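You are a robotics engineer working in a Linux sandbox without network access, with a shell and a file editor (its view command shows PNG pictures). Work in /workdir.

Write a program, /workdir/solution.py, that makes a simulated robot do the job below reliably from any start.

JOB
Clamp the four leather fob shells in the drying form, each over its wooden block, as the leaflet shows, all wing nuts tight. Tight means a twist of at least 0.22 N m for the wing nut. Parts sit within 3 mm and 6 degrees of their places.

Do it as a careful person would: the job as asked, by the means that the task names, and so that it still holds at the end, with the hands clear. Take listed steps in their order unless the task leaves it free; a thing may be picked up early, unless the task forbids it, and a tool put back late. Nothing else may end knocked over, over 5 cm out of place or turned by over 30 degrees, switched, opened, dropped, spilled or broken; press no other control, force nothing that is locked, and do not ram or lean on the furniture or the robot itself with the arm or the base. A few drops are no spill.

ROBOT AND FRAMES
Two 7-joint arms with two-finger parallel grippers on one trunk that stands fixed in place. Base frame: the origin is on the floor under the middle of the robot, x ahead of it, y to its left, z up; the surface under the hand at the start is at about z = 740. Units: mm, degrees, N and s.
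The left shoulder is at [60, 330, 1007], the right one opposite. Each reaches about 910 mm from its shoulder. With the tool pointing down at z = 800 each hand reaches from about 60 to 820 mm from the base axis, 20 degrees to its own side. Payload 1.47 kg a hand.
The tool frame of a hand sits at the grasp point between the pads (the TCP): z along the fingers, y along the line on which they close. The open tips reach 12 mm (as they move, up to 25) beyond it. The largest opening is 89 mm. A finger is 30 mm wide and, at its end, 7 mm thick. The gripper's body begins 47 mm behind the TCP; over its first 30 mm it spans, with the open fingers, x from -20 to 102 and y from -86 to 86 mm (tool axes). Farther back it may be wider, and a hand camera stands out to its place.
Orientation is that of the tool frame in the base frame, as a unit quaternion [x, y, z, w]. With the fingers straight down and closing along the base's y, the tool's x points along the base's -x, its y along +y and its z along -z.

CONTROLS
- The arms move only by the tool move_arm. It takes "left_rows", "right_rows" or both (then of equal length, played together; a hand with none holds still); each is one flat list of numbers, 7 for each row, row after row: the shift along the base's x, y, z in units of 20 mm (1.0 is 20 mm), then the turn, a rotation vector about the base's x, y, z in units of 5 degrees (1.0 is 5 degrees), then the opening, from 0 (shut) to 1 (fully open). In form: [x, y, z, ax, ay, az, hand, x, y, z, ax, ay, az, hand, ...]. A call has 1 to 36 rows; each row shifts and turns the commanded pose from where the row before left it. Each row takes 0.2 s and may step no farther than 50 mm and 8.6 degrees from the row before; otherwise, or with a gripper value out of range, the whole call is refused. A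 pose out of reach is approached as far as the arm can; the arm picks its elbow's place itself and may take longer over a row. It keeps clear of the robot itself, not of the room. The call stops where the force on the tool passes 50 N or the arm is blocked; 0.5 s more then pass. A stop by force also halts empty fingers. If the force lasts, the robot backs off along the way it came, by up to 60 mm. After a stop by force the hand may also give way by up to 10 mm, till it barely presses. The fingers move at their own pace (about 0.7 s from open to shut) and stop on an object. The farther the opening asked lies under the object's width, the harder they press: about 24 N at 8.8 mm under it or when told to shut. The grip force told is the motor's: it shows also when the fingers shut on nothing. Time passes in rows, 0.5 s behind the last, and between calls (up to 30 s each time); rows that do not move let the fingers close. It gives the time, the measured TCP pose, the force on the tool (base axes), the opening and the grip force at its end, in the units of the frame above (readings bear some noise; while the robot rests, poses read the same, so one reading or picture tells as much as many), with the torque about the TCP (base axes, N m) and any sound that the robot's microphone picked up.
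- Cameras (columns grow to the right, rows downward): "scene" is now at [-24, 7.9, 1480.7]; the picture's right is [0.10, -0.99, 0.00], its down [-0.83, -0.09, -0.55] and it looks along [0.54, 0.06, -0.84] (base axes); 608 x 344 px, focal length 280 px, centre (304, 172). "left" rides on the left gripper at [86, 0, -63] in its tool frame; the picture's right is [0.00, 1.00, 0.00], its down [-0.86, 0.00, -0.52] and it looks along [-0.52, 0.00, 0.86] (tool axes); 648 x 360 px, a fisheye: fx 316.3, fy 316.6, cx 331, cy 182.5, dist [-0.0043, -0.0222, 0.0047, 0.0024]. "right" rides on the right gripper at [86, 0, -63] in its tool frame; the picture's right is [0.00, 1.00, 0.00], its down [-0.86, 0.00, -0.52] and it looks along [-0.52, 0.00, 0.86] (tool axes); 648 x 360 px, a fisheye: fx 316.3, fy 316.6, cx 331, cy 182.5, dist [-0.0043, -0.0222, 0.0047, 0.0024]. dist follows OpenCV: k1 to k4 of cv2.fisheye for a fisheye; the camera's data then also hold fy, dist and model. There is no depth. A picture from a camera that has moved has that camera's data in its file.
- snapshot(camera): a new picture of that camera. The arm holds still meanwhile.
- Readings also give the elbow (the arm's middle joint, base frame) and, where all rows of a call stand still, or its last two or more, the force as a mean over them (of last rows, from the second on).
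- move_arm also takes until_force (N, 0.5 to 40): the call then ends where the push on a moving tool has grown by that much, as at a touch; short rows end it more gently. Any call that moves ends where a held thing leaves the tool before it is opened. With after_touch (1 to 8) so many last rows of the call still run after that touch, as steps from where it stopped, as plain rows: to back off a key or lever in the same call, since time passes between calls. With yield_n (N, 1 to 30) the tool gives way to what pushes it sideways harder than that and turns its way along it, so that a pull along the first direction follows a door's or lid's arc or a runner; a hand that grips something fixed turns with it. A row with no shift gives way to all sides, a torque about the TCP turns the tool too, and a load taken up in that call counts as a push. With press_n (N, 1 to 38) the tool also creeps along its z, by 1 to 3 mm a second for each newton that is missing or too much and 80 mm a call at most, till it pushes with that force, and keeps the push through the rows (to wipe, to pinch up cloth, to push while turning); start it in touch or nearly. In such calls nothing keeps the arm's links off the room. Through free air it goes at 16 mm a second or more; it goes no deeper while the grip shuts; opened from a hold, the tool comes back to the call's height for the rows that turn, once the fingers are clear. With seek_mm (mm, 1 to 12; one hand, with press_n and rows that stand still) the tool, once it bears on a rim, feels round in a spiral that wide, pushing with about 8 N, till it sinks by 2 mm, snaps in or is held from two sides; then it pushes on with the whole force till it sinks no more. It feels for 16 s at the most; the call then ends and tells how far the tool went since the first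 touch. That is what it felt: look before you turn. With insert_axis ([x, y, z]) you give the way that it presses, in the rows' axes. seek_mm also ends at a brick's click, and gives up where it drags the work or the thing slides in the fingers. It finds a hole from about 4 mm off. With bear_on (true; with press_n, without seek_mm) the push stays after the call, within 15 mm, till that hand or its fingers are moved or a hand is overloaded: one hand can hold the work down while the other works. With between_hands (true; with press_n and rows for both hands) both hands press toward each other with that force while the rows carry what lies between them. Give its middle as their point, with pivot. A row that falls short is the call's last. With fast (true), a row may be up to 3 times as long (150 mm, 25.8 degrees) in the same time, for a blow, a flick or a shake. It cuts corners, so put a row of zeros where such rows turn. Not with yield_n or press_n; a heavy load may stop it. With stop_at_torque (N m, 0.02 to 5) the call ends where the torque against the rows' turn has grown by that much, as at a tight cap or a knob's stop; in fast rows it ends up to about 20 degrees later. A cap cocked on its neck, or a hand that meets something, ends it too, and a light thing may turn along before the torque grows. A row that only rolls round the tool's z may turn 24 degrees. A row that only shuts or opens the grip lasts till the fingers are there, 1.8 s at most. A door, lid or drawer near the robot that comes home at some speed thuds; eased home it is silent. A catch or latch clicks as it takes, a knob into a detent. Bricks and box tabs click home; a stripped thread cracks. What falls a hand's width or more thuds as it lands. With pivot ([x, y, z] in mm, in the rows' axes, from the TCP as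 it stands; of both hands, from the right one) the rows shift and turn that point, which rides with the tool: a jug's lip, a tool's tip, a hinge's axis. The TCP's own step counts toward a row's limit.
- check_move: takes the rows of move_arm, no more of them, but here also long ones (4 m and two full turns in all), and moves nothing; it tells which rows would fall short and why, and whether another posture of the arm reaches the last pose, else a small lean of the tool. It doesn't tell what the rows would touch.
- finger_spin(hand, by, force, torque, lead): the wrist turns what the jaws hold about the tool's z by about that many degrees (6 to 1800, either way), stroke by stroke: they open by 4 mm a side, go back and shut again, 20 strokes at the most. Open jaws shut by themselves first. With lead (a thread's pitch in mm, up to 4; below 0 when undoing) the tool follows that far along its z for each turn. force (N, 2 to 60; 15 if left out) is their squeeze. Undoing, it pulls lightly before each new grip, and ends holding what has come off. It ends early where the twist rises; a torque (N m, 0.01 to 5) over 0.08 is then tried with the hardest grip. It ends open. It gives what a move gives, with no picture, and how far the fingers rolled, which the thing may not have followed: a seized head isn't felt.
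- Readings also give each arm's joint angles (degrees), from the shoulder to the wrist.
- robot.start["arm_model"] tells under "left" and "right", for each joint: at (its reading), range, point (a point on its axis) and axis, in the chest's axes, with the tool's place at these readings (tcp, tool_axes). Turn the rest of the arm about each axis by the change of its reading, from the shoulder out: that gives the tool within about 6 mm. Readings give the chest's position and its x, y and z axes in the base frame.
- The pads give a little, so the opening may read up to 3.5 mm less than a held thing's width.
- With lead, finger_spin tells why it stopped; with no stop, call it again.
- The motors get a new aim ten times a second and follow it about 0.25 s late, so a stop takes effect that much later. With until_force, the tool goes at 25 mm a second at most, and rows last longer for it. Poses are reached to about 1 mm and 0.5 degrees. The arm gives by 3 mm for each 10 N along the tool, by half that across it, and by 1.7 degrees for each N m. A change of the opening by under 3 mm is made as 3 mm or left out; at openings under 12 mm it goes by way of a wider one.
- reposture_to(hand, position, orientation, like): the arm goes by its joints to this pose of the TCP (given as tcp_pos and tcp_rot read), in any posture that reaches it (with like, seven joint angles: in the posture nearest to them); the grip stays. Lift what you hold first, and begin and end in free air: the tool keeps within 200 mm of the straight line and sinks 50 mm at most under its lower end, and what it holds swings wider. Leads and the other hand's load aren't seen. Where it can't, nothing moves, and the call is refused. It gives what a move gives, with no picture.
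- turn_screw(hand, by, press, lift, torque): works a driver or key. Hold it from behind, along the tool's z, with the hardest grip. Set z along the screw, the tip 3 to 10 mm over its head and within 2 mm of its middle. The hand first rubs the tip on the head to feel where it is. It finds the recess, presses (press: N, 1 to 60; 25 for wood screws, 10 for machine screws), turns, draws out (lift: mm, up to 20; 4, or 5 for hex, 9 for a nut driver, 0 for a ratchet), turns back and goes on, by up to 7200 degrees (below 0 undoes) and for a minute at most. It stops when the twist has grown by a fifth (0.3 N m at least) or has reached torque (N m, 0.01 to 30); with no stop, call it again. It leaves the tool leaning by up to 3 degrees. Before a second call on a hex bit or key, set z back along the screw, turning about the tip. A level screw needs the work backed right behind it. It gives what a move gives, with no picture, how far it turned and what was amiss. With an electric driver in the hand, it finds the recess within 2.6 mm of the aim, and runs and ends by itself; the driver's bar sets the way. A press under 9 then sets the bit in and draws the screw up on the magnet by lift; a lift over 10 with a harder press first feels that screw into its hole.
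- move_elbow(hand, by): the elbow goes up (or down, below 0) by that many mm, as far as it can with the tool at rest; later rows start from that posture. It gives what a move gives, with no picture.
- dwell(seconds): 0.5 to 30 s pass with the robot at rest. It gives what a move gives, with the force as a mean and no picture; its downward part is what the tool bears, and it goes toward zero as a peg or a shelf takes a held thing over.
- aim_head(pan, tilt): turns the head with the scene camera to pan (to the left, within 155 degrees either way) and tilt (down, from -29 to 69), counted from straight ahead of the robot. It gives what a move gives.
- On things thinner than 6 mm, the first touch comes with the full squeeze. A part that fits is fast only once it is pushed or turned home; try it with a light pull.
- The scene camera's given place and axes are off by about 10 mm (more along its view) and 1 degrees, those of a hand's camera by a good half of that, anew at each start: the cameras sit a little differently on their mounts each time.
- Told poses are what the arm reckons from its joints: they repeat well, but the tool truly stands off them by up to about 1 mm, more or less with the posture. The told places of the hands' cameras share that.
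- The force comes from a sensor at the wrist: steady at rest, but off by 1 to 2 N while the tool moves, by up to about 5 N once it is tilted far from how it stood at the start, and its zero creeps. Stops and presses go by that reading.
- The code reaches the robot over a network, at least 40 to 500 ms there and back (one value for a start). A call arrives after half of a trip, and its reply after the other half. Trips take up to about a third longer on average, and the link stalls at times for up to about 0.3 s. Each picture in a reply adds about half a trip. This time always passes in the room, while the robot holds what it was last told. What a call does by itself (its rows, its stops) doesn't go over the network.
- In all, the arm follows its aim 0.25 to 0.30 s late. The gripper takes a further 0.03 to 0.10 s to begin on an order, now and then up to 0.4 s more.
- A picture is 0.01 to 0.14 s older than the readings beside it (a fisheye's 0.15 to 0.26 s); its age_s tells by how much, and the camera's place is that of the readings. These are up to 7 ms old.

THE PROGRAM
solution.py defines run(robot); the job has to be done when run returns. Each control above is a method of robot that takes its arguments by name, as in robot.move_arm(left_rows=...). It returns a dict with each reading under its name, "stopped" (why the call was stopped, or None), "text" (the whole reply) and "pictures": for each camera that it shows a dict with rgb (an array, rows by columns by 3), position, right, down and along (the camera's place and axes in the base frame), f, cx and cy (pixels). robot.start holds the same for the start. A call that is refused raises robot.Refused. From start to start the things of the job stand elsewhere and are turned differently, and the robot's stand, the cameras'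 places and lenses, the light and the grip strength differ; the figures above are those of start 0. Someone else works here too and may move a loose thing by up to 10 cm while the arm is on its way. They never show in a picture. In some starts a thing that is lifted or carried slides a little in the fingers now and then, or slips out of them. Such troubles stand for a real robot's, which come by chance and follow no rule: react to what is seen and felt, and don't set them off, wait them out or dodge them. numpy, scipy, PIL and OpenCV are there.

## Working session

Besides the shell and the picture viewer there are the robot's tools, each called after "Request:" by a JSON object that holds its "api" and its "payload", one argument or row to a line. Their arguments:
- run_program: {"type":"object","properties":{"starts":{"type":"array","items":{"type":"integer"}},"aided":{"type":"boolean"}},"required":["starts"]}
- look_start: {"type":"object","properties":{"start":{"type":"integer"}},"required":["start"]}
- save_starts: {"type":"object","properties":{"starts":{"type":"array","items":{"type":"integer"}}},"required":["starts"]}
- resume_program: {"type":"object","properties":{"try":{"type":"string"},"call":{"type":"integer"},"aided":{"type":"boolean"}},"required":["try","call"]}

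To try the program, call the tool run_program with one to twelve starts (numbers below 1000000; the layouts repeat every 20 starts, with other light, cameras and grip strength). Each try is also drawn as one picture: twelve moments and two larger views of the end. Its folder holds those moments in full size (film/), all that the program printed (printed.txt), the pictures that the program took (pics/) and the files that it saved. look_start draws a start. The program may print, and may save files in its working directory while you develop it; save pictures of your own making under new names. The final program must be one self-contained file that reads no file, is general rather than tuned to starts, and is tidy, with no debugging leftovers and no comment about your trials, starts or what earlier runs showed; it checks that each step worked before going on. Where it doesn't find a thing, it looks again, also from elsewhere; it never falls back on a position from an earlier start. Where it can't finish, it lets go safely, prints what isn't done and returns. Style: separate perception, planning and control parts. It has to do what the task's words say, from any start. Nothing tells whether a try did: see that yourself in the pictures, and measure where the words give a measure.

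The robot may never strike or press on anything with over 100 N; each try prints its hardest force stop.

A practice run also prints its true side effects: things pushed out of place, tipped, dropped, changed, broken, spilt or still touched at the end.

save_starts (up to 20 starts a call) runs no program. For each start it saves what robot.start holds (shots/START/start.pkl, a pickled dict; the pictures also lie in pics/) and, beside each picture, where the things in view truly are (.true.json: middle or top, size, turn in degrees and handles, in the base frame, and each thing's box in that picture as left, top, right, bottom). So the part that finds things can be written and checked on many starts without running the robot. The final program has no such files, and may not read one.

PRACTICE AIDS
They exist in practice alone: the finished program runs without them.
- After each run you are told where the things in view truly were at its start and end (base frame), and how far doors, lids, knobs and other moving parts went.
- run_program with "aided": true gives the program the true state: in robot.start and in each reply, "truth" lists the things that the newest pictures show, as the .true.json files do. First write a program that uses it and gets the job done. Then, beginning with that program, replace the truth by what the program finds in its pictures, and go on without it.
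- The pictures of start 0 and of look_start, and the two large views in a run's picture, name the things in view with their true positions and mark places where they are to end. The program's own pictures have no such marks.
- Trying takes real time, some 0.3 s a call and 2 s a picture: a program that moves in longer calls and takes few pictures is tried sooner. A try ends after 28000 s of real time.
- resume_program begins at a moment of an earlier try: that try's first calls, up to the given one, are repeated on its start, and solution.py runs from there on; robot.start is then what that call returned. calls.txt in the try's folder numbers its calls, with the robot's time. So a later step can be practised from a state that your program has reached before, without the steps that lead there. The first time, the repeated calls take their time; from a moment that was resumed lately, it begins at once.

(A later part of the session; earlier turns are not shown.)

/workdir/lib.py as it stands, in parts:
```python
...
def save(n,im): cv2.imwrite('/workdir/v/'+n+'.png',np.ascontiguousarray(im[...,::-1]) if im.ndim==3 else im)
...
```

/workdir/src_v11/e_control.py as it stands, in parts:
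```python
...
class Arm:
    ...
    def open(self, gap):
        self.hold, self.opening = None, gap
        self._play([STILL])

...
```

Request:
{"api": "run_program", "payload": {
  "starts": [3000,3001,3002,3003,3004,3005,3006,3007,3008,3009,3010,3011]
}}

```text
start 3000: the program ran to its end; ended at 1572 s after 914 calls; force stops 0; side effects: none; picture: runs/028_start3000/film.png
truly, at the start (base frame, mm): drying form base middle [544.0, -43.0, 762.0], turned -95.0 degrees; oval form block middle [400.0, 147.0, 751.0], turned 6.0 degrees; square form block middle [275.0, 201.0, 752.0], turned 122.0 degrees; square form block middle [466.0, 210.0, 753.0], turned -88.0 degrees; oval form block middle [531.0, 177.0, 753.0], turned -36.0 degrees; oval leather shell middle [466.0, 325.0, 755.0], turned 90.0 degrees; square leather shell middle [722.0, 248.0, 749.0], turned 117.0 degrees; square leather shell middle [393.0, 325.0, 755.0], turned -90.0 degrees; oval leather shell middle [325.0, 430.0, 749.0], turned -92.0 degrees; clamp frame middle [330.0, -26.0, 759.0], turned -97.0 degrees; brass washer middle [334.0, -290.0, 756.0], turned 90.0 degrees; brass washer middle [398.0, -290.0, 756.0], turned 90.0 degrees; brass washer middle [462.0, -290.0, 756.0], turned 90.0 degrees; brass washer middle [526.0, -290.0, 756.0], turned 90.0 degrees; wing nut middle [415.0, -462.0, 748.0], turned 164.0 degrees; wing nut middle [398.0, -360.0, 757.0], turned 82.0 degrees
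truly, at the end (base frame, mm): drying form base middle [541.0, -44.0, 762.0], turned -94.0 degrees; oval leather shell middle [580.0, -2.0, 764.0], turned 86.0 degrees; square leather shell middle [573.0, -91.0, 764.0], turned 86.0 degrees; square leather shell middle [512.0, 3.0, 764.0], turned -94.0 degrees; oval leather shell middle [505.0, -86.0, 764.0], turned -94.0 degrees; clamp frame middle [542.0, -44.0, 778.0], turned -95.0 degrees; brass washer middle [595.0, 61.0, 771.0], turned 119.0 degrees; brass washer middle [489.0, -148.0, 770.0], turned 129.0 degrees; brass washer middle [505.0, 68.0, 771.0], turned 127.0 degrees; brass washer middle [579.0, -155.0, 770.0], turned 102.0 degrees; wing nut middle [595.0, 60.0, 784.0], turned 18.0 degrees; wing nut middle [505.0, 67.0, 784.0], turned 74.0 degrees; wing nut middle [578.0, -155.0, 783.0], turned 20.0 degrees; wing nut middle [488.0, -148.0, 783.0], turned -52.0 degrees; fob shell board middle [430.0, 270.0, 743.0], turned -90.0 degrees; wing nut board middle [430.0, -330.0, 748.0], turned -90.0 degrees
Trying again, as something is under the fingers.
The shells are clamped and all wing nuts are tight.

start 3001: the program ran to its end; ended at 1602 s after 881 calls; force stops 0; side effects: none; picture: runs/028_start3001/film.png
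truly, at the start (base frame, mm): drying form base middle [480.0, -104.0, 762.0], turned -86.0 degrees; oval form block middle [343.0, 160.0, 753.0], turned 84.0 degrees; square form block middle [280.0, 101.0, 752.0], turned -82.0 degrees; square form block middle [420.0, 121.0, 753.0], turned 32.0 degrees; oval form block middle [538.0, 115.0, 752.0], turned 178.0 degrees; oval leather shell middle [416.0, 275.0, 755.0], turned 90.0 degrees; square leather shell middle [489.0, 275.0, 755.0], turned -90.0 degrees; square leather shell middle [343.0, 275.0, 755.0], turned -90.0 degrees; oval leather shell middle [269.0, 241.0, 755.0], turned 91.0 degrees; clamp frame middle [285.0, -88.0, 759.0], turned -94.0 degrees; brass washer middle [284.0, -340.0, 756.0], turned 90.0 degrees; brass washer middle [348.0, -340.0, 756.0], turned 90.0 degrees; brass washer middle [412.0, -340.0, 756.0], turned 90.0 degrees; brass washer middle [476.0, -340.0, 756.0], turned 90.0 degrees; wing nut middle [396.0, -518.0, 748.0], turned -151.0 degrees; wing nut middle [348.0, -410.0, 757.0], turned 82.0 degrees
truly, at the end (base frame, mm): drying form base middle [477.0, -105.0, 762.0], turned -86.0 degrees; oval leather shell middle [509.0, -57.0, 764.0], turned 94.0 degrees; square leather shell middle [514.0, -147.0, 764.0], turned -87.0 degrees; square leather shell middle [440.0, -62.0, 764.0], turned -86.0 degrees; oval leather shell middle [446.0, -153.0, 764.0], turned -85.0 degrees; clamp frame middle [478.0, -105.0, 778.0], turned -86.0 degrees; brass washer middle [515.0, 6.0, 771.0], turned 141.0 degrees; brass washer middle [440.0, -215.0, 770.0], turned 98.0 degrees; brass washer middle [425.0, 0.0, 771.0], turned 145.0 degrees; brass washer middle [530.0, -209.0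, 770.0], turned 108.0 degrees; wing nut middle [440.0, -216.0, 783.0], turned -40.0 degrees; wing nut middle [425.0, 0.0, 784.0], turned 111.0 degrees; wing nut middle [530.0, -210.0, 783.0], turned 24.0 degrees; wing nut middle [515.0, 6.0, 784.0], turned -8.0 degrees; wing nut board middle [380.0, -380.0, 748.0], turned -90.0 degrees; fob shell board middle [380.0, 220.0, 743.0], turned -90.0 degrees
The shells are clamped and all wing nuts are tight.

start 3002: the program ran to its end; ended at 1648 s after 948 calls; force stops 0; side effects: none; picture: runs/028_start3002/film.png
truly, at the start (base frame, mm): drying form base middle [476.0, 31.0, 762.0], turned -84.0 degrees; oval form block middle [398.0, 295.0, 753.0], turned 99.0 degrees; square form block middle [233.0, 320.0, 753.0], turned -124.0 degrees; square form block middle [332.0, 242.0, 751.0], turned 169.0 degrees; oval form block middle [488.0, 246.0, 752.0], turned 114.0 degrees; oval leather shell middle [416.0, 425.0, 755.0], turned 90.0 degrees; square leather shell middle [514.0, 446.0, 755.0], turned 95.0 degrees; square leather shell middle [343.0, 425.0, 755.0], turned -90.0 degrees; oval leather shell middle [270.0, 425.0, 755.0], turned -90.0 degrees; clamp frame middle [288.0, 44.0, 759.0], turned -83.0 degrees; brass washer middle [284.0, -190.0, 756.0], turned 90.0 degrees; brass washer middle [348.0, -190.0, 756.0], turned 90.0 degrees; brass washer middle [412.0, -190.0, 756.0], turned 90.0 degrees; brass washer middle [476.0, -190.0, 756.0], turned 90.0 degrees; wing nut middle [488.0, -271.0, 754.0], turned 75.0 degrees; wing nut middle [348.0, -260.0, 757.0], turned 82.0 degrees
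truly, at the end (base frame, mm): drying form base middle [474.0, 30.0, 762.0], turned -85.0 degrees; oval leather shell middle [503.0, 78.0, 764.0], turned 95.0 degrees; square leather shell middle [436.0, 71.0, 764.0], turned 95.0 degrees; square leather shell middle [512.0, -12.0, 764.0], turned -84.0 degrees; oval leather shell middle [445.0, -18.0, 764.0], turned -85.0 degrees; clamp frame middle [474.0, 31.0, 778.0], turned -85.0 degrees; brass washer middle [509.0, 142.0, 771.0], turned 100.0 degrees; brass washer middle [440.0, -82.0, 770.0], turned 110.0 degrees; brass washer middle [420.0, 133.0, 771.0], turned 122.0 degrees; brass washer middle [529.0, -74.0, 770.0], turned 122.0 degrees; wing nut middle [508.0, 141.0, 784.0], turned 27.0 degrees; wing nut middle [419.0, 133.0, 784.0], turned 85.0 degrees; wing nut middle [529.0, -74.0, 783.0], turned 26.0 degrees; wing nut middle [439.0, -82.0, 783.0], turned -42.0 degrees; fob shell board middle [380.0, 370.0, 743.0], turned -90.0 degrees; wing nut board middle [380.0, -231.0, 748.0], turned -91.0 degrees
The shells are clamped and all wing nuts are tight.

start 3003: the program ran to its end; ended at 1476 s after 909 calls; force stops 0; side effects: none; picture: runs/028_start3003/film.png
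truly, at the start (base frame, mm): drying form base middle [590.0, 53.0, 762.0], turned -89.0 degrees; oval form block middle [457.0, 236.0, 751.0], turned 171.0 degrees; square form block middle [424.0, 320.0, 753.0], turned -20.0 degrees; square form block middle [525.0, 306.0, 753.0], turned -85.0 degrees; oval form block middle [593.0, 284.0, 753.0], turned 152.0 degrees; oval leather shell middle [518.0, 421.0, 755.0], turned 93.0 degrees; square leather shell middle [715.0, 415.0, 749.0], turned 8.0 degrees; square leather shell middle [445.0, 417.0, 755.0], turned -87.0 degrees; oval leather shell middle [373.0, 413.0, 755.0], turned -87.0 degrees; clamp frame middle [381.0, 60.0, 759.0], turned -84.0 degrees; brass washer middle [384.0, -190.0, 756.0], turned 90.0 degrees; brass washer middle [448.0, -190.0, 756.0], turned 90.0 degrees; brass washer middle [512.0, -190.0, 756.0], turned 90.0 degrees; brass washer middle [576.0, -190.0, 756.0], turned 90.0 degrees; wing nut middle [440.0, -343.0, 748.0], turned -121.0 degrees; wing nut middle [448.0, -260.0, 757.0], turned 82.0 degrees
truly, at the end (base frame, mm): drying form base middle [587.0, 52.0, 762.0], turned -90.0 degrees; oval leather shell middle [621.0, 97.0, 764.0], turned 91.0 degrees; square leather shell middle [622.0, 8.0, 764.0], turned -89.0 degrees; square leather shell middle [554.0, 97.0, 764.0], turned -90.0 degrees; oval leather shell middle [553.0, 6.0, 764.0], turned -89.0 degrees; clamp frame middle [588.0, 53.0, 778.0], turned -90.0 degrees; brass washer middle [632.0, 161.0, 771.0], turned 57.0 degrees; brass washer middle [544.0, -56.0, 770.0], turned 93.0 degrees; brass washer middle [542.0, 160.0, 771.0], turned 132.0 degrees; brass washer middle [634.0, -55.0, 770.0], turned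 97.0 degrees; wing nut middle [631.0, 161.0, 784.0], turned 25.0 degrees; wing nut middle [541.0, 160.0, 784.0], turned 80.0 degrees; wing nut middle [633.0, -55.0, 783.0], turned 18.0 degrees; wing nut middle [543.0, -56.0, 783.0], turned -79.0 degrees; wing nut board middle [480.0, -230.0, 748.0], turned -90.0 degrees; fob shell board middle [485.0, 364.0, 743.0], turned -87.0 degrees
The shells are clamped and all wing nuts are tight.

start 3004: the program ran to its end; ended at 1625 s after 921 calls; force stops 0; side effects: none; picture: runs/028_start3004/film.png
truly, at the start (base frame, mm): drying form base middle [629.0, 103.0, 762.0], turned -94.0 degrees; oval form block middle [559.0, 289.0, 750.0], turned -180.0 degrees; square form block middle [577.0, 389.0, 753.0], turned -44.0 degrees; square form block middle [502.0, 336.0, 753.0], turned 90.0 degrees; oval form block middle [657.0, 392.0, 753.0], turned 68.0 degrees; oval leather shell middle [566.0, 475.0, 755.0], turned 90.0 degrees; square leather shell middle [707.0, 494.0, 752.0], turned 12.0 degrees; square leather shell middle [493.0, 475.0, 755.0], turned -90.0 degrees; oval leather shell middle [578.0, 635.0, 749.0], turned 74.0 degrees; clamp frame middle [430.0, 96.0, 759.0], turned -93.0 degrees; brass washer middle [434.0, -140.0, 756.0], turned 90.0 degrees; brass washer middle [498.0, -140.0, 756.0], turned 90.0 degrees; brass washer middle [562.0, -140.0, 756.0], turned 90.0 degrees; brass washer middle [626.0, -140.0, 756.0], turned 90.0 degrees; wing nut middle [450.0, -299.0, 748.0], turned 63.0 degrees; wing nut middle [498.0, -210.0, 757.0], turned 82.0 degrees
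truly, at the end (base frame, mm): drying form base middle [628.0, 103.0, 762.0], turned -95.0 degrees; oval leather shell middle [666.0, 145.0, 764.0], turned 85.0 degrees; square leather shell middle [599.0, 151.0, 764.0], turned -95.0 degrees; square leather shell middle [659.0, 57.0, 764.0], turned -95.0 degrees; oval leather shell middle [591.0, 62.0, 764.0], turned -94.0 degrees; clamp frame middle [629.0, 104.0, 778.0], turned -95.0 degrees; brass washer middle [682.0, 207.0, 771.0], turned 152.0 degrees; brass washer middle [576.0, -1.0, 770.0], turned 106.0 degrees; brass washer middle [593.0, 215.0, 771.0], turned 130.0 degrees; brass washer middle [665.0, -8.0, 770.0], turned 87.0 degrees; wing nut middle [682.0, 207.0, 784.0], turned 43.0 degrees; wing nut middle [592.0, 215.0, 784.0], turned -53.0 degrees; wing nut middle [575.0, -1.0, 783.0], turned -81.0 degrees; fob shell board middle [530.0, 420.0, 743.0], turned -90.0 degrees; wing nut board middle [530.0, -180.0, 748.0], turned -90.0 degrees
The shells are clamped and all wing nuts are tight.

start 3005: the program ran to its end; ended at 1670 s after 1024 calls; force stops 0; side effects: none; picture: runs/028_start3005/film.png
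truly, at the start (base frame, mm): drying form base middle [679.0, -20.0, 762.0], turned -97.0 degrees; oval form block middle [551.0, 196.0, 753.0], turned 34.0 degrees; square form block middle [452.0, 142.0, 751.0], turned 143.0 degrees; square form block middle [634.0, 181.0, 753.0], turned -149.0 degrees; oval form block middle [721.0, 226.0, 753.0], turned 34.0 degrees; oval leather shell middle [616.0, 325.0, 755.0], turned 90.0 degrees; square leather shell middle [728.0, 322.0, 755.0], turned -75.0 degrees; square leather shell middle [543.0, 325.0, 755.0], turned -90.0 degrees; oval leather shell middle [428.0, 339.0, 754.0], turned 35.0 degrees; clamp frame middle [488.0, -33.0, 759.0], turned -94.0 degrees; brass washer middle [484.0, -290.0, 756.0], turned 90.0 degrees; brass washer middle [548.0, -290.0, 756.0], turned 90.0 degrees; brass washer middle [612.0, -290.0, 756.0], turned 90.0 degrees; brass washer middle [676.0, -290.0, 756.0], turned 90.0 degrees; wing nut middle [438.0, -370.0, 747.0], turned -55.0 degrees; wing nut middle [548.0, -360.0, 757.0], turned 82.0 degrees
truly, at the end (base frame, mm): drying form base middle [654.0, -19.0, 762.0], turned -97.0 degrees; oval leather shell middle [615.0, -58.0, 764.0], turned -96.0 degrees; square leather shell middle [683.0, -68.0, 764.0], turned -98.0 degrees; square leather shell middle [626.0, 30.0, 764.0], turned -98.0 degrees; oval leather shell middle [693.0, 22.0, 764.0], turned 83.0 degrees; clamp frame middle [654.0, -19.0, 778.0], turned -98.0 degrees; brass washer middle [712.0, 83.0, 771.0], turned -133.0 degrees; brass washer middle [596.0, -120.0, 770.0], turned 121.0 degrees; brass washer middle [623.0, 94.0, 771.0], turned 126.0 degrees; brass washer middle [686.0, -131.0, 770.0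], turned 94.0 degrees; wing nut middle [712.0, 83.0, 784.0], turned 14.0 degrees; wing nut middle [596.0, -120.0, 783.0], turned 8.0 degrees; wing nut middle [623.0, 94.0, 784.0], turned 104.0 degrees; wing nut middle [685.0, -131.0, 783.0], turned -80.0 degrees; fob shell board middle [580.0, 270.0, 743.0], turned -90.0 degrees; wing nut board middle [579.0, -327.0, 748.0], turned -91.0 degrees
The shells are clamped and all wing nuts are tight.

start 3006: the program ran to its end; ended at 1766 s after 982 calls; force stops 0; side effects: none; picture: runs/028_start3006/film.png
truly, at the start (base frame, mm): drying form base middle [513.0, 63.0, 762.0], turned -87.0 degrees; oval form block middle [387.0, 285.0, 753.0], turned -166.0 degrees; square form block middle [586.0, 325.0, 752.0], turned -78.0 degrees; square form block middle [466.0, 310.0, 753.0], turned -88.0 degrees; oval form block middle [618.0, 250.0, 747.0], turned 96.0 degrees; oval leather shell middle [466.0, 425.0, 755.0], turned 90.0 degrees; square leather shell middle [595.0, 416.0, 753.0], turned 93.0 degrees; square leather shell middle [393.0, 425.0, 755.0], turned -90.0 degrees; oval leather shell middle [266.0, 459.0, 753.0], turned -136.0 degrees; clamp frame middle [324.0, 70.0, 759.0], turned -94.0 degrees; brass washer middle [334.0, -190.0, 756.0], turned 90.0 degrees; brass washer middle [398.0, -190.0, 756.0], turned 90.0 degrees; brass washer middle [462.0, -190.0, 756.0], turned 90.0 degrees; brass washer middle [526.0, -190.0, 756.0], turned 90.0 degrees; wing nut middle [513.0, -292.0, 754.0], turned 30.0 degrees; wing nut middle [398.0, -260.0, 757.0], turned 82.0 degrees
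truly, at the end (base frame, mm): drying form base middle [510.0, 63.0, 762.0], turned -87.0 degrees; oval leather shell middle [479.0, 17.0, 764.0], turned -87.0 degrees; square leather shell middle [547.0, 20.0, 764.0], turned 93.0 degrees; square leather shell middle [474.0, 106.0, 764.0], turned -86.0 degrees; oval leather shell middle [542.0, 110.0, 764.0], turned 92.0 degrees; clamp frame middle [511.0, 63.0, 778.0], turned -87.0 degrees; brass washer middle [550.0, 174.0, 771.0], turned -107.0 degrees; brass washer middle [471.0, -47.0, 770.0], turned 105.0 degrees; brass washer middle [460.0, 169.0, 771.0], turned 123.0 degrees; brass washer middle [561.0, -42.0, 770.0], turned 110.0 degrees; wing nut middle [549.0, 174.0, 784.0], turned 41.0 degrees; wing nut middle [460.0, 169.0, 784.0], turned 67.0 degrees; wing nut middle [560.0, -42.0, 783.0], turned 24.0 degrees; wing nut middle [470.0, -47.0, 783.0], turned 17.0 degrees; fob shell board middle [430.0, 370.0, 743.0], turned -90.0 degrees; wing nut board middle [427.0, -231.0, 748.0], turned -90.0 degrees
Trying again, as the fingers closed to 0 mm, not 41 mm.
The shells are clamped and all wing nuts are tight.

start 3007: the program ran to its end; ended at 1720 s after 955 calls; force stops 0; side effects: none; picture: runs/028_start3007/film.png
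truly, at the start (base frame, mm): drying form base middle [591.0, 46.0, 762.0], turned -95.0 degrees; oval form block middle [446.0, 270.0, 753.0], turned -113.0 degrees; square form block middle [332.0, 222.0, 747.0], turned 166.0 degrees; square form block middle [503.0, 260.0, 753.0], turned 92.0 degrees; oval form block middle [762.0, 386.0, 747.0], turned -58.0 degrees; oval leather shell middle [517.0, 425.0, 755.0], turned 90.0 degrees; square leather shell middle [635.0, 299.0, 754.0], turned 110.0 degrees; square leather shell middle [444.0, 425.0, 755.0], turned -90.0 degrees; oval leather shell middle [324.0, 423.0, 754.0], turned 46.0 degrees; clamp frame middle [399.0, 54.0, 759.0], turned -87.0 degrees; brass washer middle [384.0, -190.0, 756.0], turned 90.0 degrees; brass washer middle [448.0, -190.0, 756.0], turned 90.0 degrees; brass washer middle [512.0, -190.0, 756.0], turned 90.0 degrees; brass washer middle [576.0, -190.0, 756.0], turned 90.0 degrees; wing nut middle [330.0, -160.0, 748.0], turned 8.0 degrees; wing nut middle [448.0, -260.0, 757.0], turned 82.0 degrees
truly, at the end (base frame, mm): drying form base middle [586.0, 44.0, 762.0], turned -95.0 degrees; oval leather shell middle [549.0, 2.0, 764.0], turned -95.0 degrees; square leather shell middle [617.0, -4.0, 764.0], turned 84.0 degrees; square leather shell middle [557.0, 92.0, 764.0], turned -95.0 degrees; oval leather shell middle [625.0, 86.0, 764.0], turned 84.0 degrees; clamp frame middle [587.0, 44.0, 778.0], turned -95.0 degrees; brass washer middle [641.0, 148.0, 771.0], turned -175.0 degrees; brass washer middle [532.0, -60.0, 770.0], turned 102.0 degrees; brass washer middle [551.0, 156.0, 771.0], turned 111.0 degrees; brass washer middle [622.0, -67.0, 770.0], turned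 104.0 degrees; wing nut middle [551.0, 156.0, 784.0], turned 24.0 degrees; wing nut middle [532.0, -59.0, 783.0], turned 13.0 degrees; wing nut middle [622.0, -67.0, 783.0], turned 19.0 degrees; wing nut middle [641.0, 148.0, 784.0], turned -4.0 degrees; fob shell board middle [480.0, 370.0, 743.0], turned -90.0 degrees; wing nut board middle [479.0, -231.0, 748.0], turned -90.0 degrees
The shells are clamped and all wing nuts are tight.

start 3008: the program ran to its end; ended at 1647 s after 932 calls; force stops 0; side effects: none; picture: runs/028_start3008/film.png
truly, at the start (base frame, mm): drying form base middle [592.0, 70.0, 762.0], turned -97.0 degrees; oval form block middle [444.0, 299.0, 753.0], turned 83.0 degrees; square form block middle [387.0, 236.0, 751.0], turned -22.0 degrees; square form block middle [530.0, 259.0, 753.0], turned 77.0 degrees; oval form block middle [637.0, 305.0, 752.0], turned 45.0 degrees; oval leather shell middle [518.0, 413.0, 755.0], turned 89.0 degrees; square leather shell middle [591.0, 413.0, 755.0], turned -91.0 degrees; square leather shell middle [445.0, 414.0, 755.0], turned -91.0 degrees; oval leather shell middle [322.0, 435.0, 753.0], turned 79.0 degrees; clamp frame middle [375.0, 68.0, 759.0], turned -94.0 degrees; brass washer middle [379.0, -197.0, 756.0], turned 92.0 degrees; brass washer middle [443.0, -195.0, 756.0], turned 92.0 degrees; brass washer middle [507.0, -193.0, 756.0], turned 92.0 degrees; brass washer middle [571.0, -191.0, 756.0], turned 92.0 degrees; wing nut middle [388.0, -119.0, 748.0], turned -71.0 degrees; wing nut middle [445.0, -265.0, 757.0], turned 84.0 degrees
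truly, at the end (base frame, mm): drying form base middle [589.0, 70.0, 762.0], turned -96.0 degrees; oval form block middle [550.0, 29.0, 763.0], turned -97.0 degrees; oval leather shell middle [316.0, 60.0, 749.0], turned -139.0 degrees; square leather shell middle [618.0, 21.0, 764.0], turned -96.0 degrees; square leather shell middle [561.0, 118.0, 764.0], turned -96.0 degrees; oval leather shell middle [628.0, 110.0, 764.0], turned 84.0 degrees; clamp frame middle [590.0, 69.0, 778.0], turned -96.0 degrees; brass washer middle [646.0, 172.0, 771.0], turned 169.0 degrees; brass washer middle [532.0, -32.0, 770.0], turned 121.0 degrees; brass washer middle [622.0, -43.0, 770.0], turned 99.0 degrees; wing nut middle [621.0, -42.0, 783.0], turned 14.0 degrees; wing nut middle [646.0, 172.0, 784.0], turned -49.0 degrees; wing nut middle [532.0, -32.0, 783.0], turned -34.0 degrees; wing nut middle [556.0, 182.0, 784.0], turned -69.0 degrees; wing nut board middle [476.0, -234.0, 748.0], turned -88.0 degrees; fob shell board middle [481.0, 359.0, 743.0], turned -91.0 degrees
Trying again, as the form was not seen.
The shells are clamped and all wing nuts are tight.

start 3009: the program ran to its end; ended at 1923 s after 953 calls; force stops 0; side effects: none; picture: runs/028_start3009/film.png
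truly, at the start (base frame, mm): drying form base middle [543.0, 68.0, 762.0], turned -84.0 degrees; oval form block middle [382.0, 246.0, 752.0], turned -82.0 degrees; square form block middle [301.0, 278.0, 753.0], turned 174.0 degrees; square form block middle [478.0, 290.0, 753.0], turned 2.0 degrees; oval form block middle [568.0, 261.0, 753.0], turned 101.0 degrees; oval leather shell middle [466.0, 425.0, 755.0], turned 90.0 degrees; square leather shell middle [645.0, 369.0, 749.0], turned 62.0 degrees; square leather shell middle [393.0, 425.0, 755.0], turned -90.0 degrees; oval leather shell middle [293.0, 384.0, 755.0], turned 41.0 degrees; clamp frame middle [331.0, 48.0, 759.0], turned -89.0 degrees; brass washer middle [334.0, -190.0, 756.0], turned 90.0 degrees; brass washer middle [398.0, -190.0, 756.0], turned 90.0 degrees; brass washer middle [462.0, -190.0, 756.0], turned 90.0 degrees; brass washer middle [526.0, -190.0, 756.0], turned 90.0 degrees; wing nut middle [391.0, -370.0, 748.0], turned -118.0 degrees; wing nut middle [398.0, -260.0, 757.0], turned 82.0 degrees
truly, at the end (base frame, mm): drying form base middle [539.0, 70.0, 762.0], turned -85.0 degrees; oval leather shell middle [510.0, 23.0, 764.0], turned -85.0 degrees; square leather shell middle [578.0, 28.0, 764.0], turned -85.0 degrees; square leather shell middle [502.0, 111.0, 764.0], turned -85.0 degrees; oval leather shell middle [569.0, 118.0, 764.0], turned 94.0 degrees; clamp frame middle [539.0, 70.0, 778.0], turned -85.0 degrees; brass washer middle [575.0, 181.0, 771.0], turned 137.0 degrees; brass washer middle [504.0, -41.0, 770.0], turned 46.0 degrees; brass washer middle [486.0, 174.0, 771.0], turned 128.0 degrees; brass washer middle [594.0, -34.0, 770.0], turned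 101.0 degrees; wing nut middle [575.0, 181.0, 784.0], turned 47.0 degrees; wing nut middle [504.0, -42.0, 783.0], turned -13.0 degrees; wing nut middle [485.0, 173.0, 784.0], turned 75.0 degrees; wing nut middle [594.0, -34.0, 783.0], turned 56.0 degrees; fob shell board middle [430.0, 370.0, 743.0], turned -90.0 degrees; wing nut board middle [430.0, -230.0, 748.0], turned -90.0 degrees
The shells are clamped and all wing nuts are tight.

start 3010: the program ran to its end; ended at 1899 s after 937 calls; force stops 0; side effects: none; picture: runs/028_start3010/film.png
truly, at the start (base frame, mm): drying form base middle [598.0, -59.0, 762.0], turned -88.0 degrees; oval form block middle [439.0, 158.0, 753.0], turned -40.0 degrees; square form block middle [454.0, 446.0, 747.0], turned 4.0 degrees; square form block middle [514.0, 206.0, 753.0], turned -89.0 degrees; oval form block middle [629.0, 153.0, 752.0], turned -84.0 degrees; oval leather shell middle [516.0, 322.0, 755.0], turned 89.0 degrees; square leather shell middle [613.0, 333.0, 755.0], turned -53.0 degrees; square leather shell middle [443.0, 323.0, 755.0], turned -91.0 degrees; oval leather shell middle [317.0, 258.0, 753.0], turned 50.0 degrees; clamp frame middle [385.0, -21.0, 759.0], turned -92.0 degrees; brass washer middle [384.0, -290.0, 756.0], turned 90.0 degrees; brass washer middle [448.0, -290.0, 756.0], turned 90.0 degrees; brass washer middle [512.0, -290.0, 756.0], turned 90.0 degrees; brass washer middle [576.0, -290.0, 756.0], turned 90.0 degrees; wing nut middle [307.0, -316.0, 748.0], turned -164.0 degrees; wing nut middle [448.0, -360.0, 757.0], turned 82.0 degrees
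truly, at the end (base frame, mm): drying form base middle [595.0, -60.0, 762.0], turned -88.0 degrees; oval leather shell middle [628.0, -14.0, 764.0], turned 93.0 degrees; square leather shell middle [631.0, -103.0, 764.0], turned 93.0 degrees; square leather shell middle [560.0, -17.0, 764.0], turned -88.0 degrees; oval leather shell middle [563.0, -106.0, 764.0], turned -87.0 degrees; clamp frame middle [595.0, -60.0, 778.0], turned -88.0 degrees; brass washer middle [636.0, 50.0, 771.0], turned 93.0 degrees; brass washer middle [555.0, -169.0, 770.0], turned 95.0 degrees; brass washer middle [546.0, 46.0, 771.0], turned 124.0 degrees; brass washer middle [645.0, -166.0, 770.0], turned 90.0 degrees; wing nut middle [555.0, -170.0, 783.0], turned 101.0 degrees; wing nut middle [546.0, 46.0, 784.0], turned 77.0 degrees; wing nut middle [644.0, -166.0, 783.0], turned 26.0 degrees; wing nut middle [635.0, 50.0, 784.0], turned -4.0 degrees; fob shell board middle [478.0, 267.0, 743.0], turned -91.0 degrees; wing nut board middle [480.0, -330.0, 748.0], turned -90.0 degrees
Trying again, as the oval block slipped out of the fingers.
Trying again, as the square block slipped out of the fingers.
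Trying again, as the wing nut slipped out of the fingers.
The shells are clamped and all wing nuts are tight.

start 3011: the program ran to its end; ended at 1694 s after 951 calls; force stops 0; side effects: none; picture: runs/028_start3011/film.png
truly, at the start (base frame, mm): drying form base middle [471.0, 45.0, 762.0], turned -94.0 degrees; oval form block middle [345.0, 283.0, 753.0], turned 179.0 degrees; square form block middle [259.0, 334.0, 753.0], turned -82.0 degrees; square form block middle [414.0, 296.0, 753.0], turned -91.0 degrees; oval form block middle [674.0, 378.0, 747.0], turned -69.0 degrees; oval leather shell middle [419.0, 411.0, 755.0], turned 87.0 degrees; square leather shell middle [540.0, 319.0, 753.0], turned 175.0 degrees; square leather shell middle [347.0, 414.0, 755.0], turned -93.0 degrees; oval leather shell middle [246.0, 490.0, 753.0], turned 106.0 degrees; clamp frame middle [298.0, 84.0, 759.0], turned -88.0 degrees; brass washer middle [284.0, -190.0, 756.0], turned 90.0 degrees; brass washer middle [348.0, -190.0, 756.0], turned 90.0 degrees; brass washer middle [412.0, -190.0, 756.0], turned 90.0 degrees; brass washer middle [476.0, -190.0, 756.0], turned 90.0 degrees; wing nut middle [272.0, -92.0, 748.0], turned 0.0 degrees; wing nut middle [348.0, -260.0, 757.0], turned 82.0 degrees
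truly, at the end (base frame, mm): drying form base middle [470.0, 47.0, 762.0], turned -94.0 degrees; oval leather shell middle [433.0, 4.0, 764.0], turned -94.0 degrees; square leather shell middle [500.0, 0.0, 764.0], turned 86.0 degrees; square leather shell middle [439.0, 94.0, 764.0], turned -94.0 degrees; oval leather shell middle [508.0, 89.0, 764.0], turned 85.0 degrees; clamp frame middle [470.0, 47.0, 778.0], turned -94.0 degrees; brass washer middle [523.0, 151.0, 771.0], turned 93.0 degrees; brass washer middle [417.0, -57.0, 770.0], turned 93.0 degrees; brass washer middle [433.0, 158.0, 771.0], turned 107.0 degrees; brass washer middle [507.0, -64.0, 770.0], turned 106.0 degrees; wing nut middle [506.0, -64.0, 783.0], turned -16.0 degrees; wing nut middle [417.0, -57.0, 783.0], turned 5.0 degrees; wing nut middle [433.0, 158.0, 784.0], turned 95.0 degrees; wing nut middle [522.0, 151.0, 784.0], turned 74.0 degrees; fob shell board middle [380.0, 358.0, 743.0], turned -93.0 degrees; wing nut board middle [380.0, -230.0, 748.0], turned -90.0 degrees
Trying again, as something is under the fingers.
The shells are clamped and all wing nuts are tight.
```

View /workdir/runs/028_start3008/film.png

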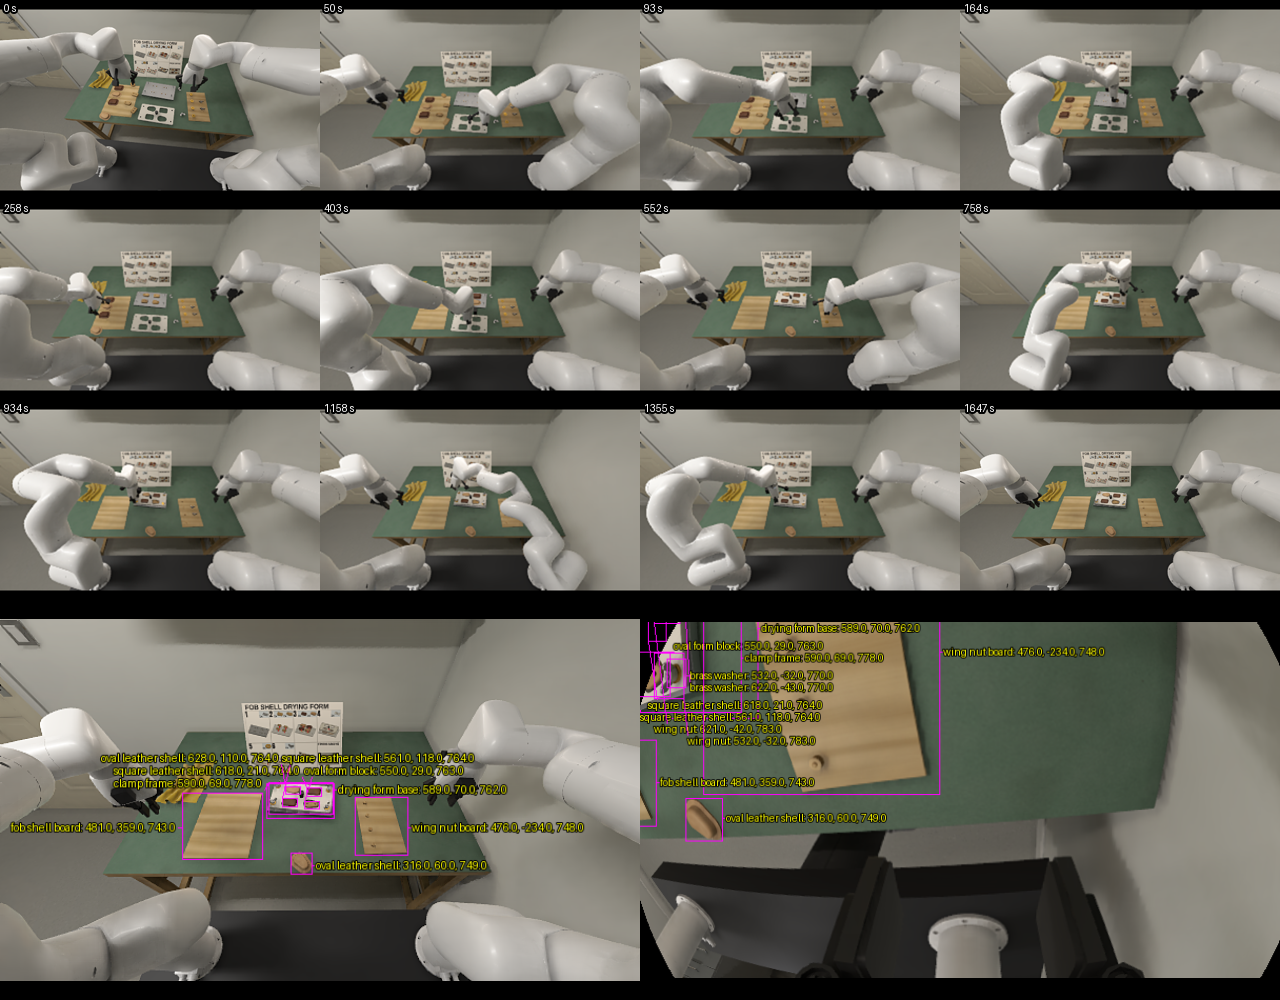

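```bash
cd /workdir && ls runs/028_start3008 && cat runs/028_start3008/printed.txt && ls runs/028_start3008/pics | grep png | wc -l && ls runs/028_start3008/pics | grep png | head -150 | tr '\n' ' ' && sed -n 215,240p runs/028_start3008/calls.txt | cut -c1-260
```

```text
calls.txt
film
film.png
pics
printed.txt
solution.py
Trying again, as the form was not seen.
The shells are clamped and all wing nuts are tight.
159
000_left.png 000_right.png 000_scene.png 005_scene.png 011_right.png 015_right.png 020_right.png 023_right.png 031_right.png 035_right.png 038_right.png 041_right.png 050_left.png 053_left.png 056_left.png 058_left.png 066_left.png 069_left.png 072_left.png 074_left.png 077_left.png 079_left.png 089_left.png 097_left.png 100_left.png 102_left.png 104_left.png 111_left.png 116_left.png 119_left.png 121_left.png 124_left.png 130_left.png 134_left.png 137_left.png 139_left.png 142_left.png 150_left.png 153_left.png 156_left.png 158_left.png 161_left.png 163_left.png 172_left.png 179_left.png 182_left.png 184_left.png 186_left.png 193_left.png 197_left.png 201_left.png 203_left.png 205_left.png 214_left.png 216_left.png 221_left.png 224_left.png 226_left.png 228_left.png 235_left.png 239_left.png 242_left.png 244_left.png 246_left.png 248_left.png 255_left.png 259_left.png 262_left.png 264_left.png 272_left.png 274_left.png 276_left.png 283_left.png 287_left.png 290_left.png 292_left.png 298_right.png 300_right.png 306_right.png 313_right.png 316_right.png 318_right.png 320_right.png 327_right.png 334_right.png 337_right.png 340_right.png 342_right.png 349_right.png 353_right.png 356_right.png 359_right.png 361_right.png 370_right.png 373_right.png 376_right.png 378_right.png 381_right.png 383_right.png 399_left.png 401_left.png 415_left.png 418_left.png 424_left.png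 429_left.png 432_left.png 435_left.png 452_left.png 469_left.png 485_left.png 497_right.png 499_right.png 506_right.png 511_right.png 514_right.png 519_left.png 535_left.png 552_left.png 569_left.png 585_left.png 591_right.png 593_right.png 600_right.png 603_right.png 606_right.png 609_right.png 625_right.png 642_right.png 658_right.png 675_right.png 680_right.png 682_right.png 691_right.png 696_right.png 699_right.png 704_left.png 720_left.png 737_left.png 753_left.png 769_left.png 785_left.png 790_left.png 802_left.png 808_left.png 824_left.png 829_left.png 840_left.png 846_left.png 865_left.png 883_left.png 215 407.1 s move_arm
216 408.4 s move_arm
217 410.5 s move_arm
218 410.7 s snapshot
219 412.9 s move_arm
220 415.7 s move_arm
221 416.9 s move_arm
222 417.1 s snapshot
223 418.9 s move_arm
224 420.9 s move_arm
225 421.1 s snapshot
226 424.0 s move_arm
227 424.3 s snapshot
228 426.1 s move_arm
229 429.2 s move_arm
230 431.2 s move_arm
231 432.5 s move_arm
232 434.2 s move_arm
233 436.3 s move_arm
234 436.6 s snapshot
235 438.8 s move_arm
236 439.1 s snapshot
237 440.6 s move_arm
238 440.9 s snapshot
239 443.3 s move_arm
240 446.3 s move_arm
```

```bash
cd /workdir && python3 - <<'E'
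from PIL import Image, ImageDraw
import glob
def mont(ns,out):
    W,H=432,240; cols=4; rows=(len(ns)+cols-1)//cols
    M=Image.new('RGB',(W*cols,H*rows))
    for i,n in enumerate(ns):
        f=glob.glob(f'runs/028_start3008/pics/{n:03d}_*.png')[0]
        im=Image.open(f).convert('RGB').resize((W,H)); ImageDraw.Draw(im).text((3,3),f.split('/')[-1],fill=(255,255,0)); M.paste(im,(W*(i%cols),H*(i//cols)))
    M.save(out)
mont([158,161,163,172,179,182,184,186,193,197,201,203,205,214,216,221,224,226,228,235],'v/a.png')
mont([239,242,244,246,248,255,259,262,264,272,274,276,283,287,290,292,298,300,306,313],'v/b.png')
E
```

```text
(no output)
```

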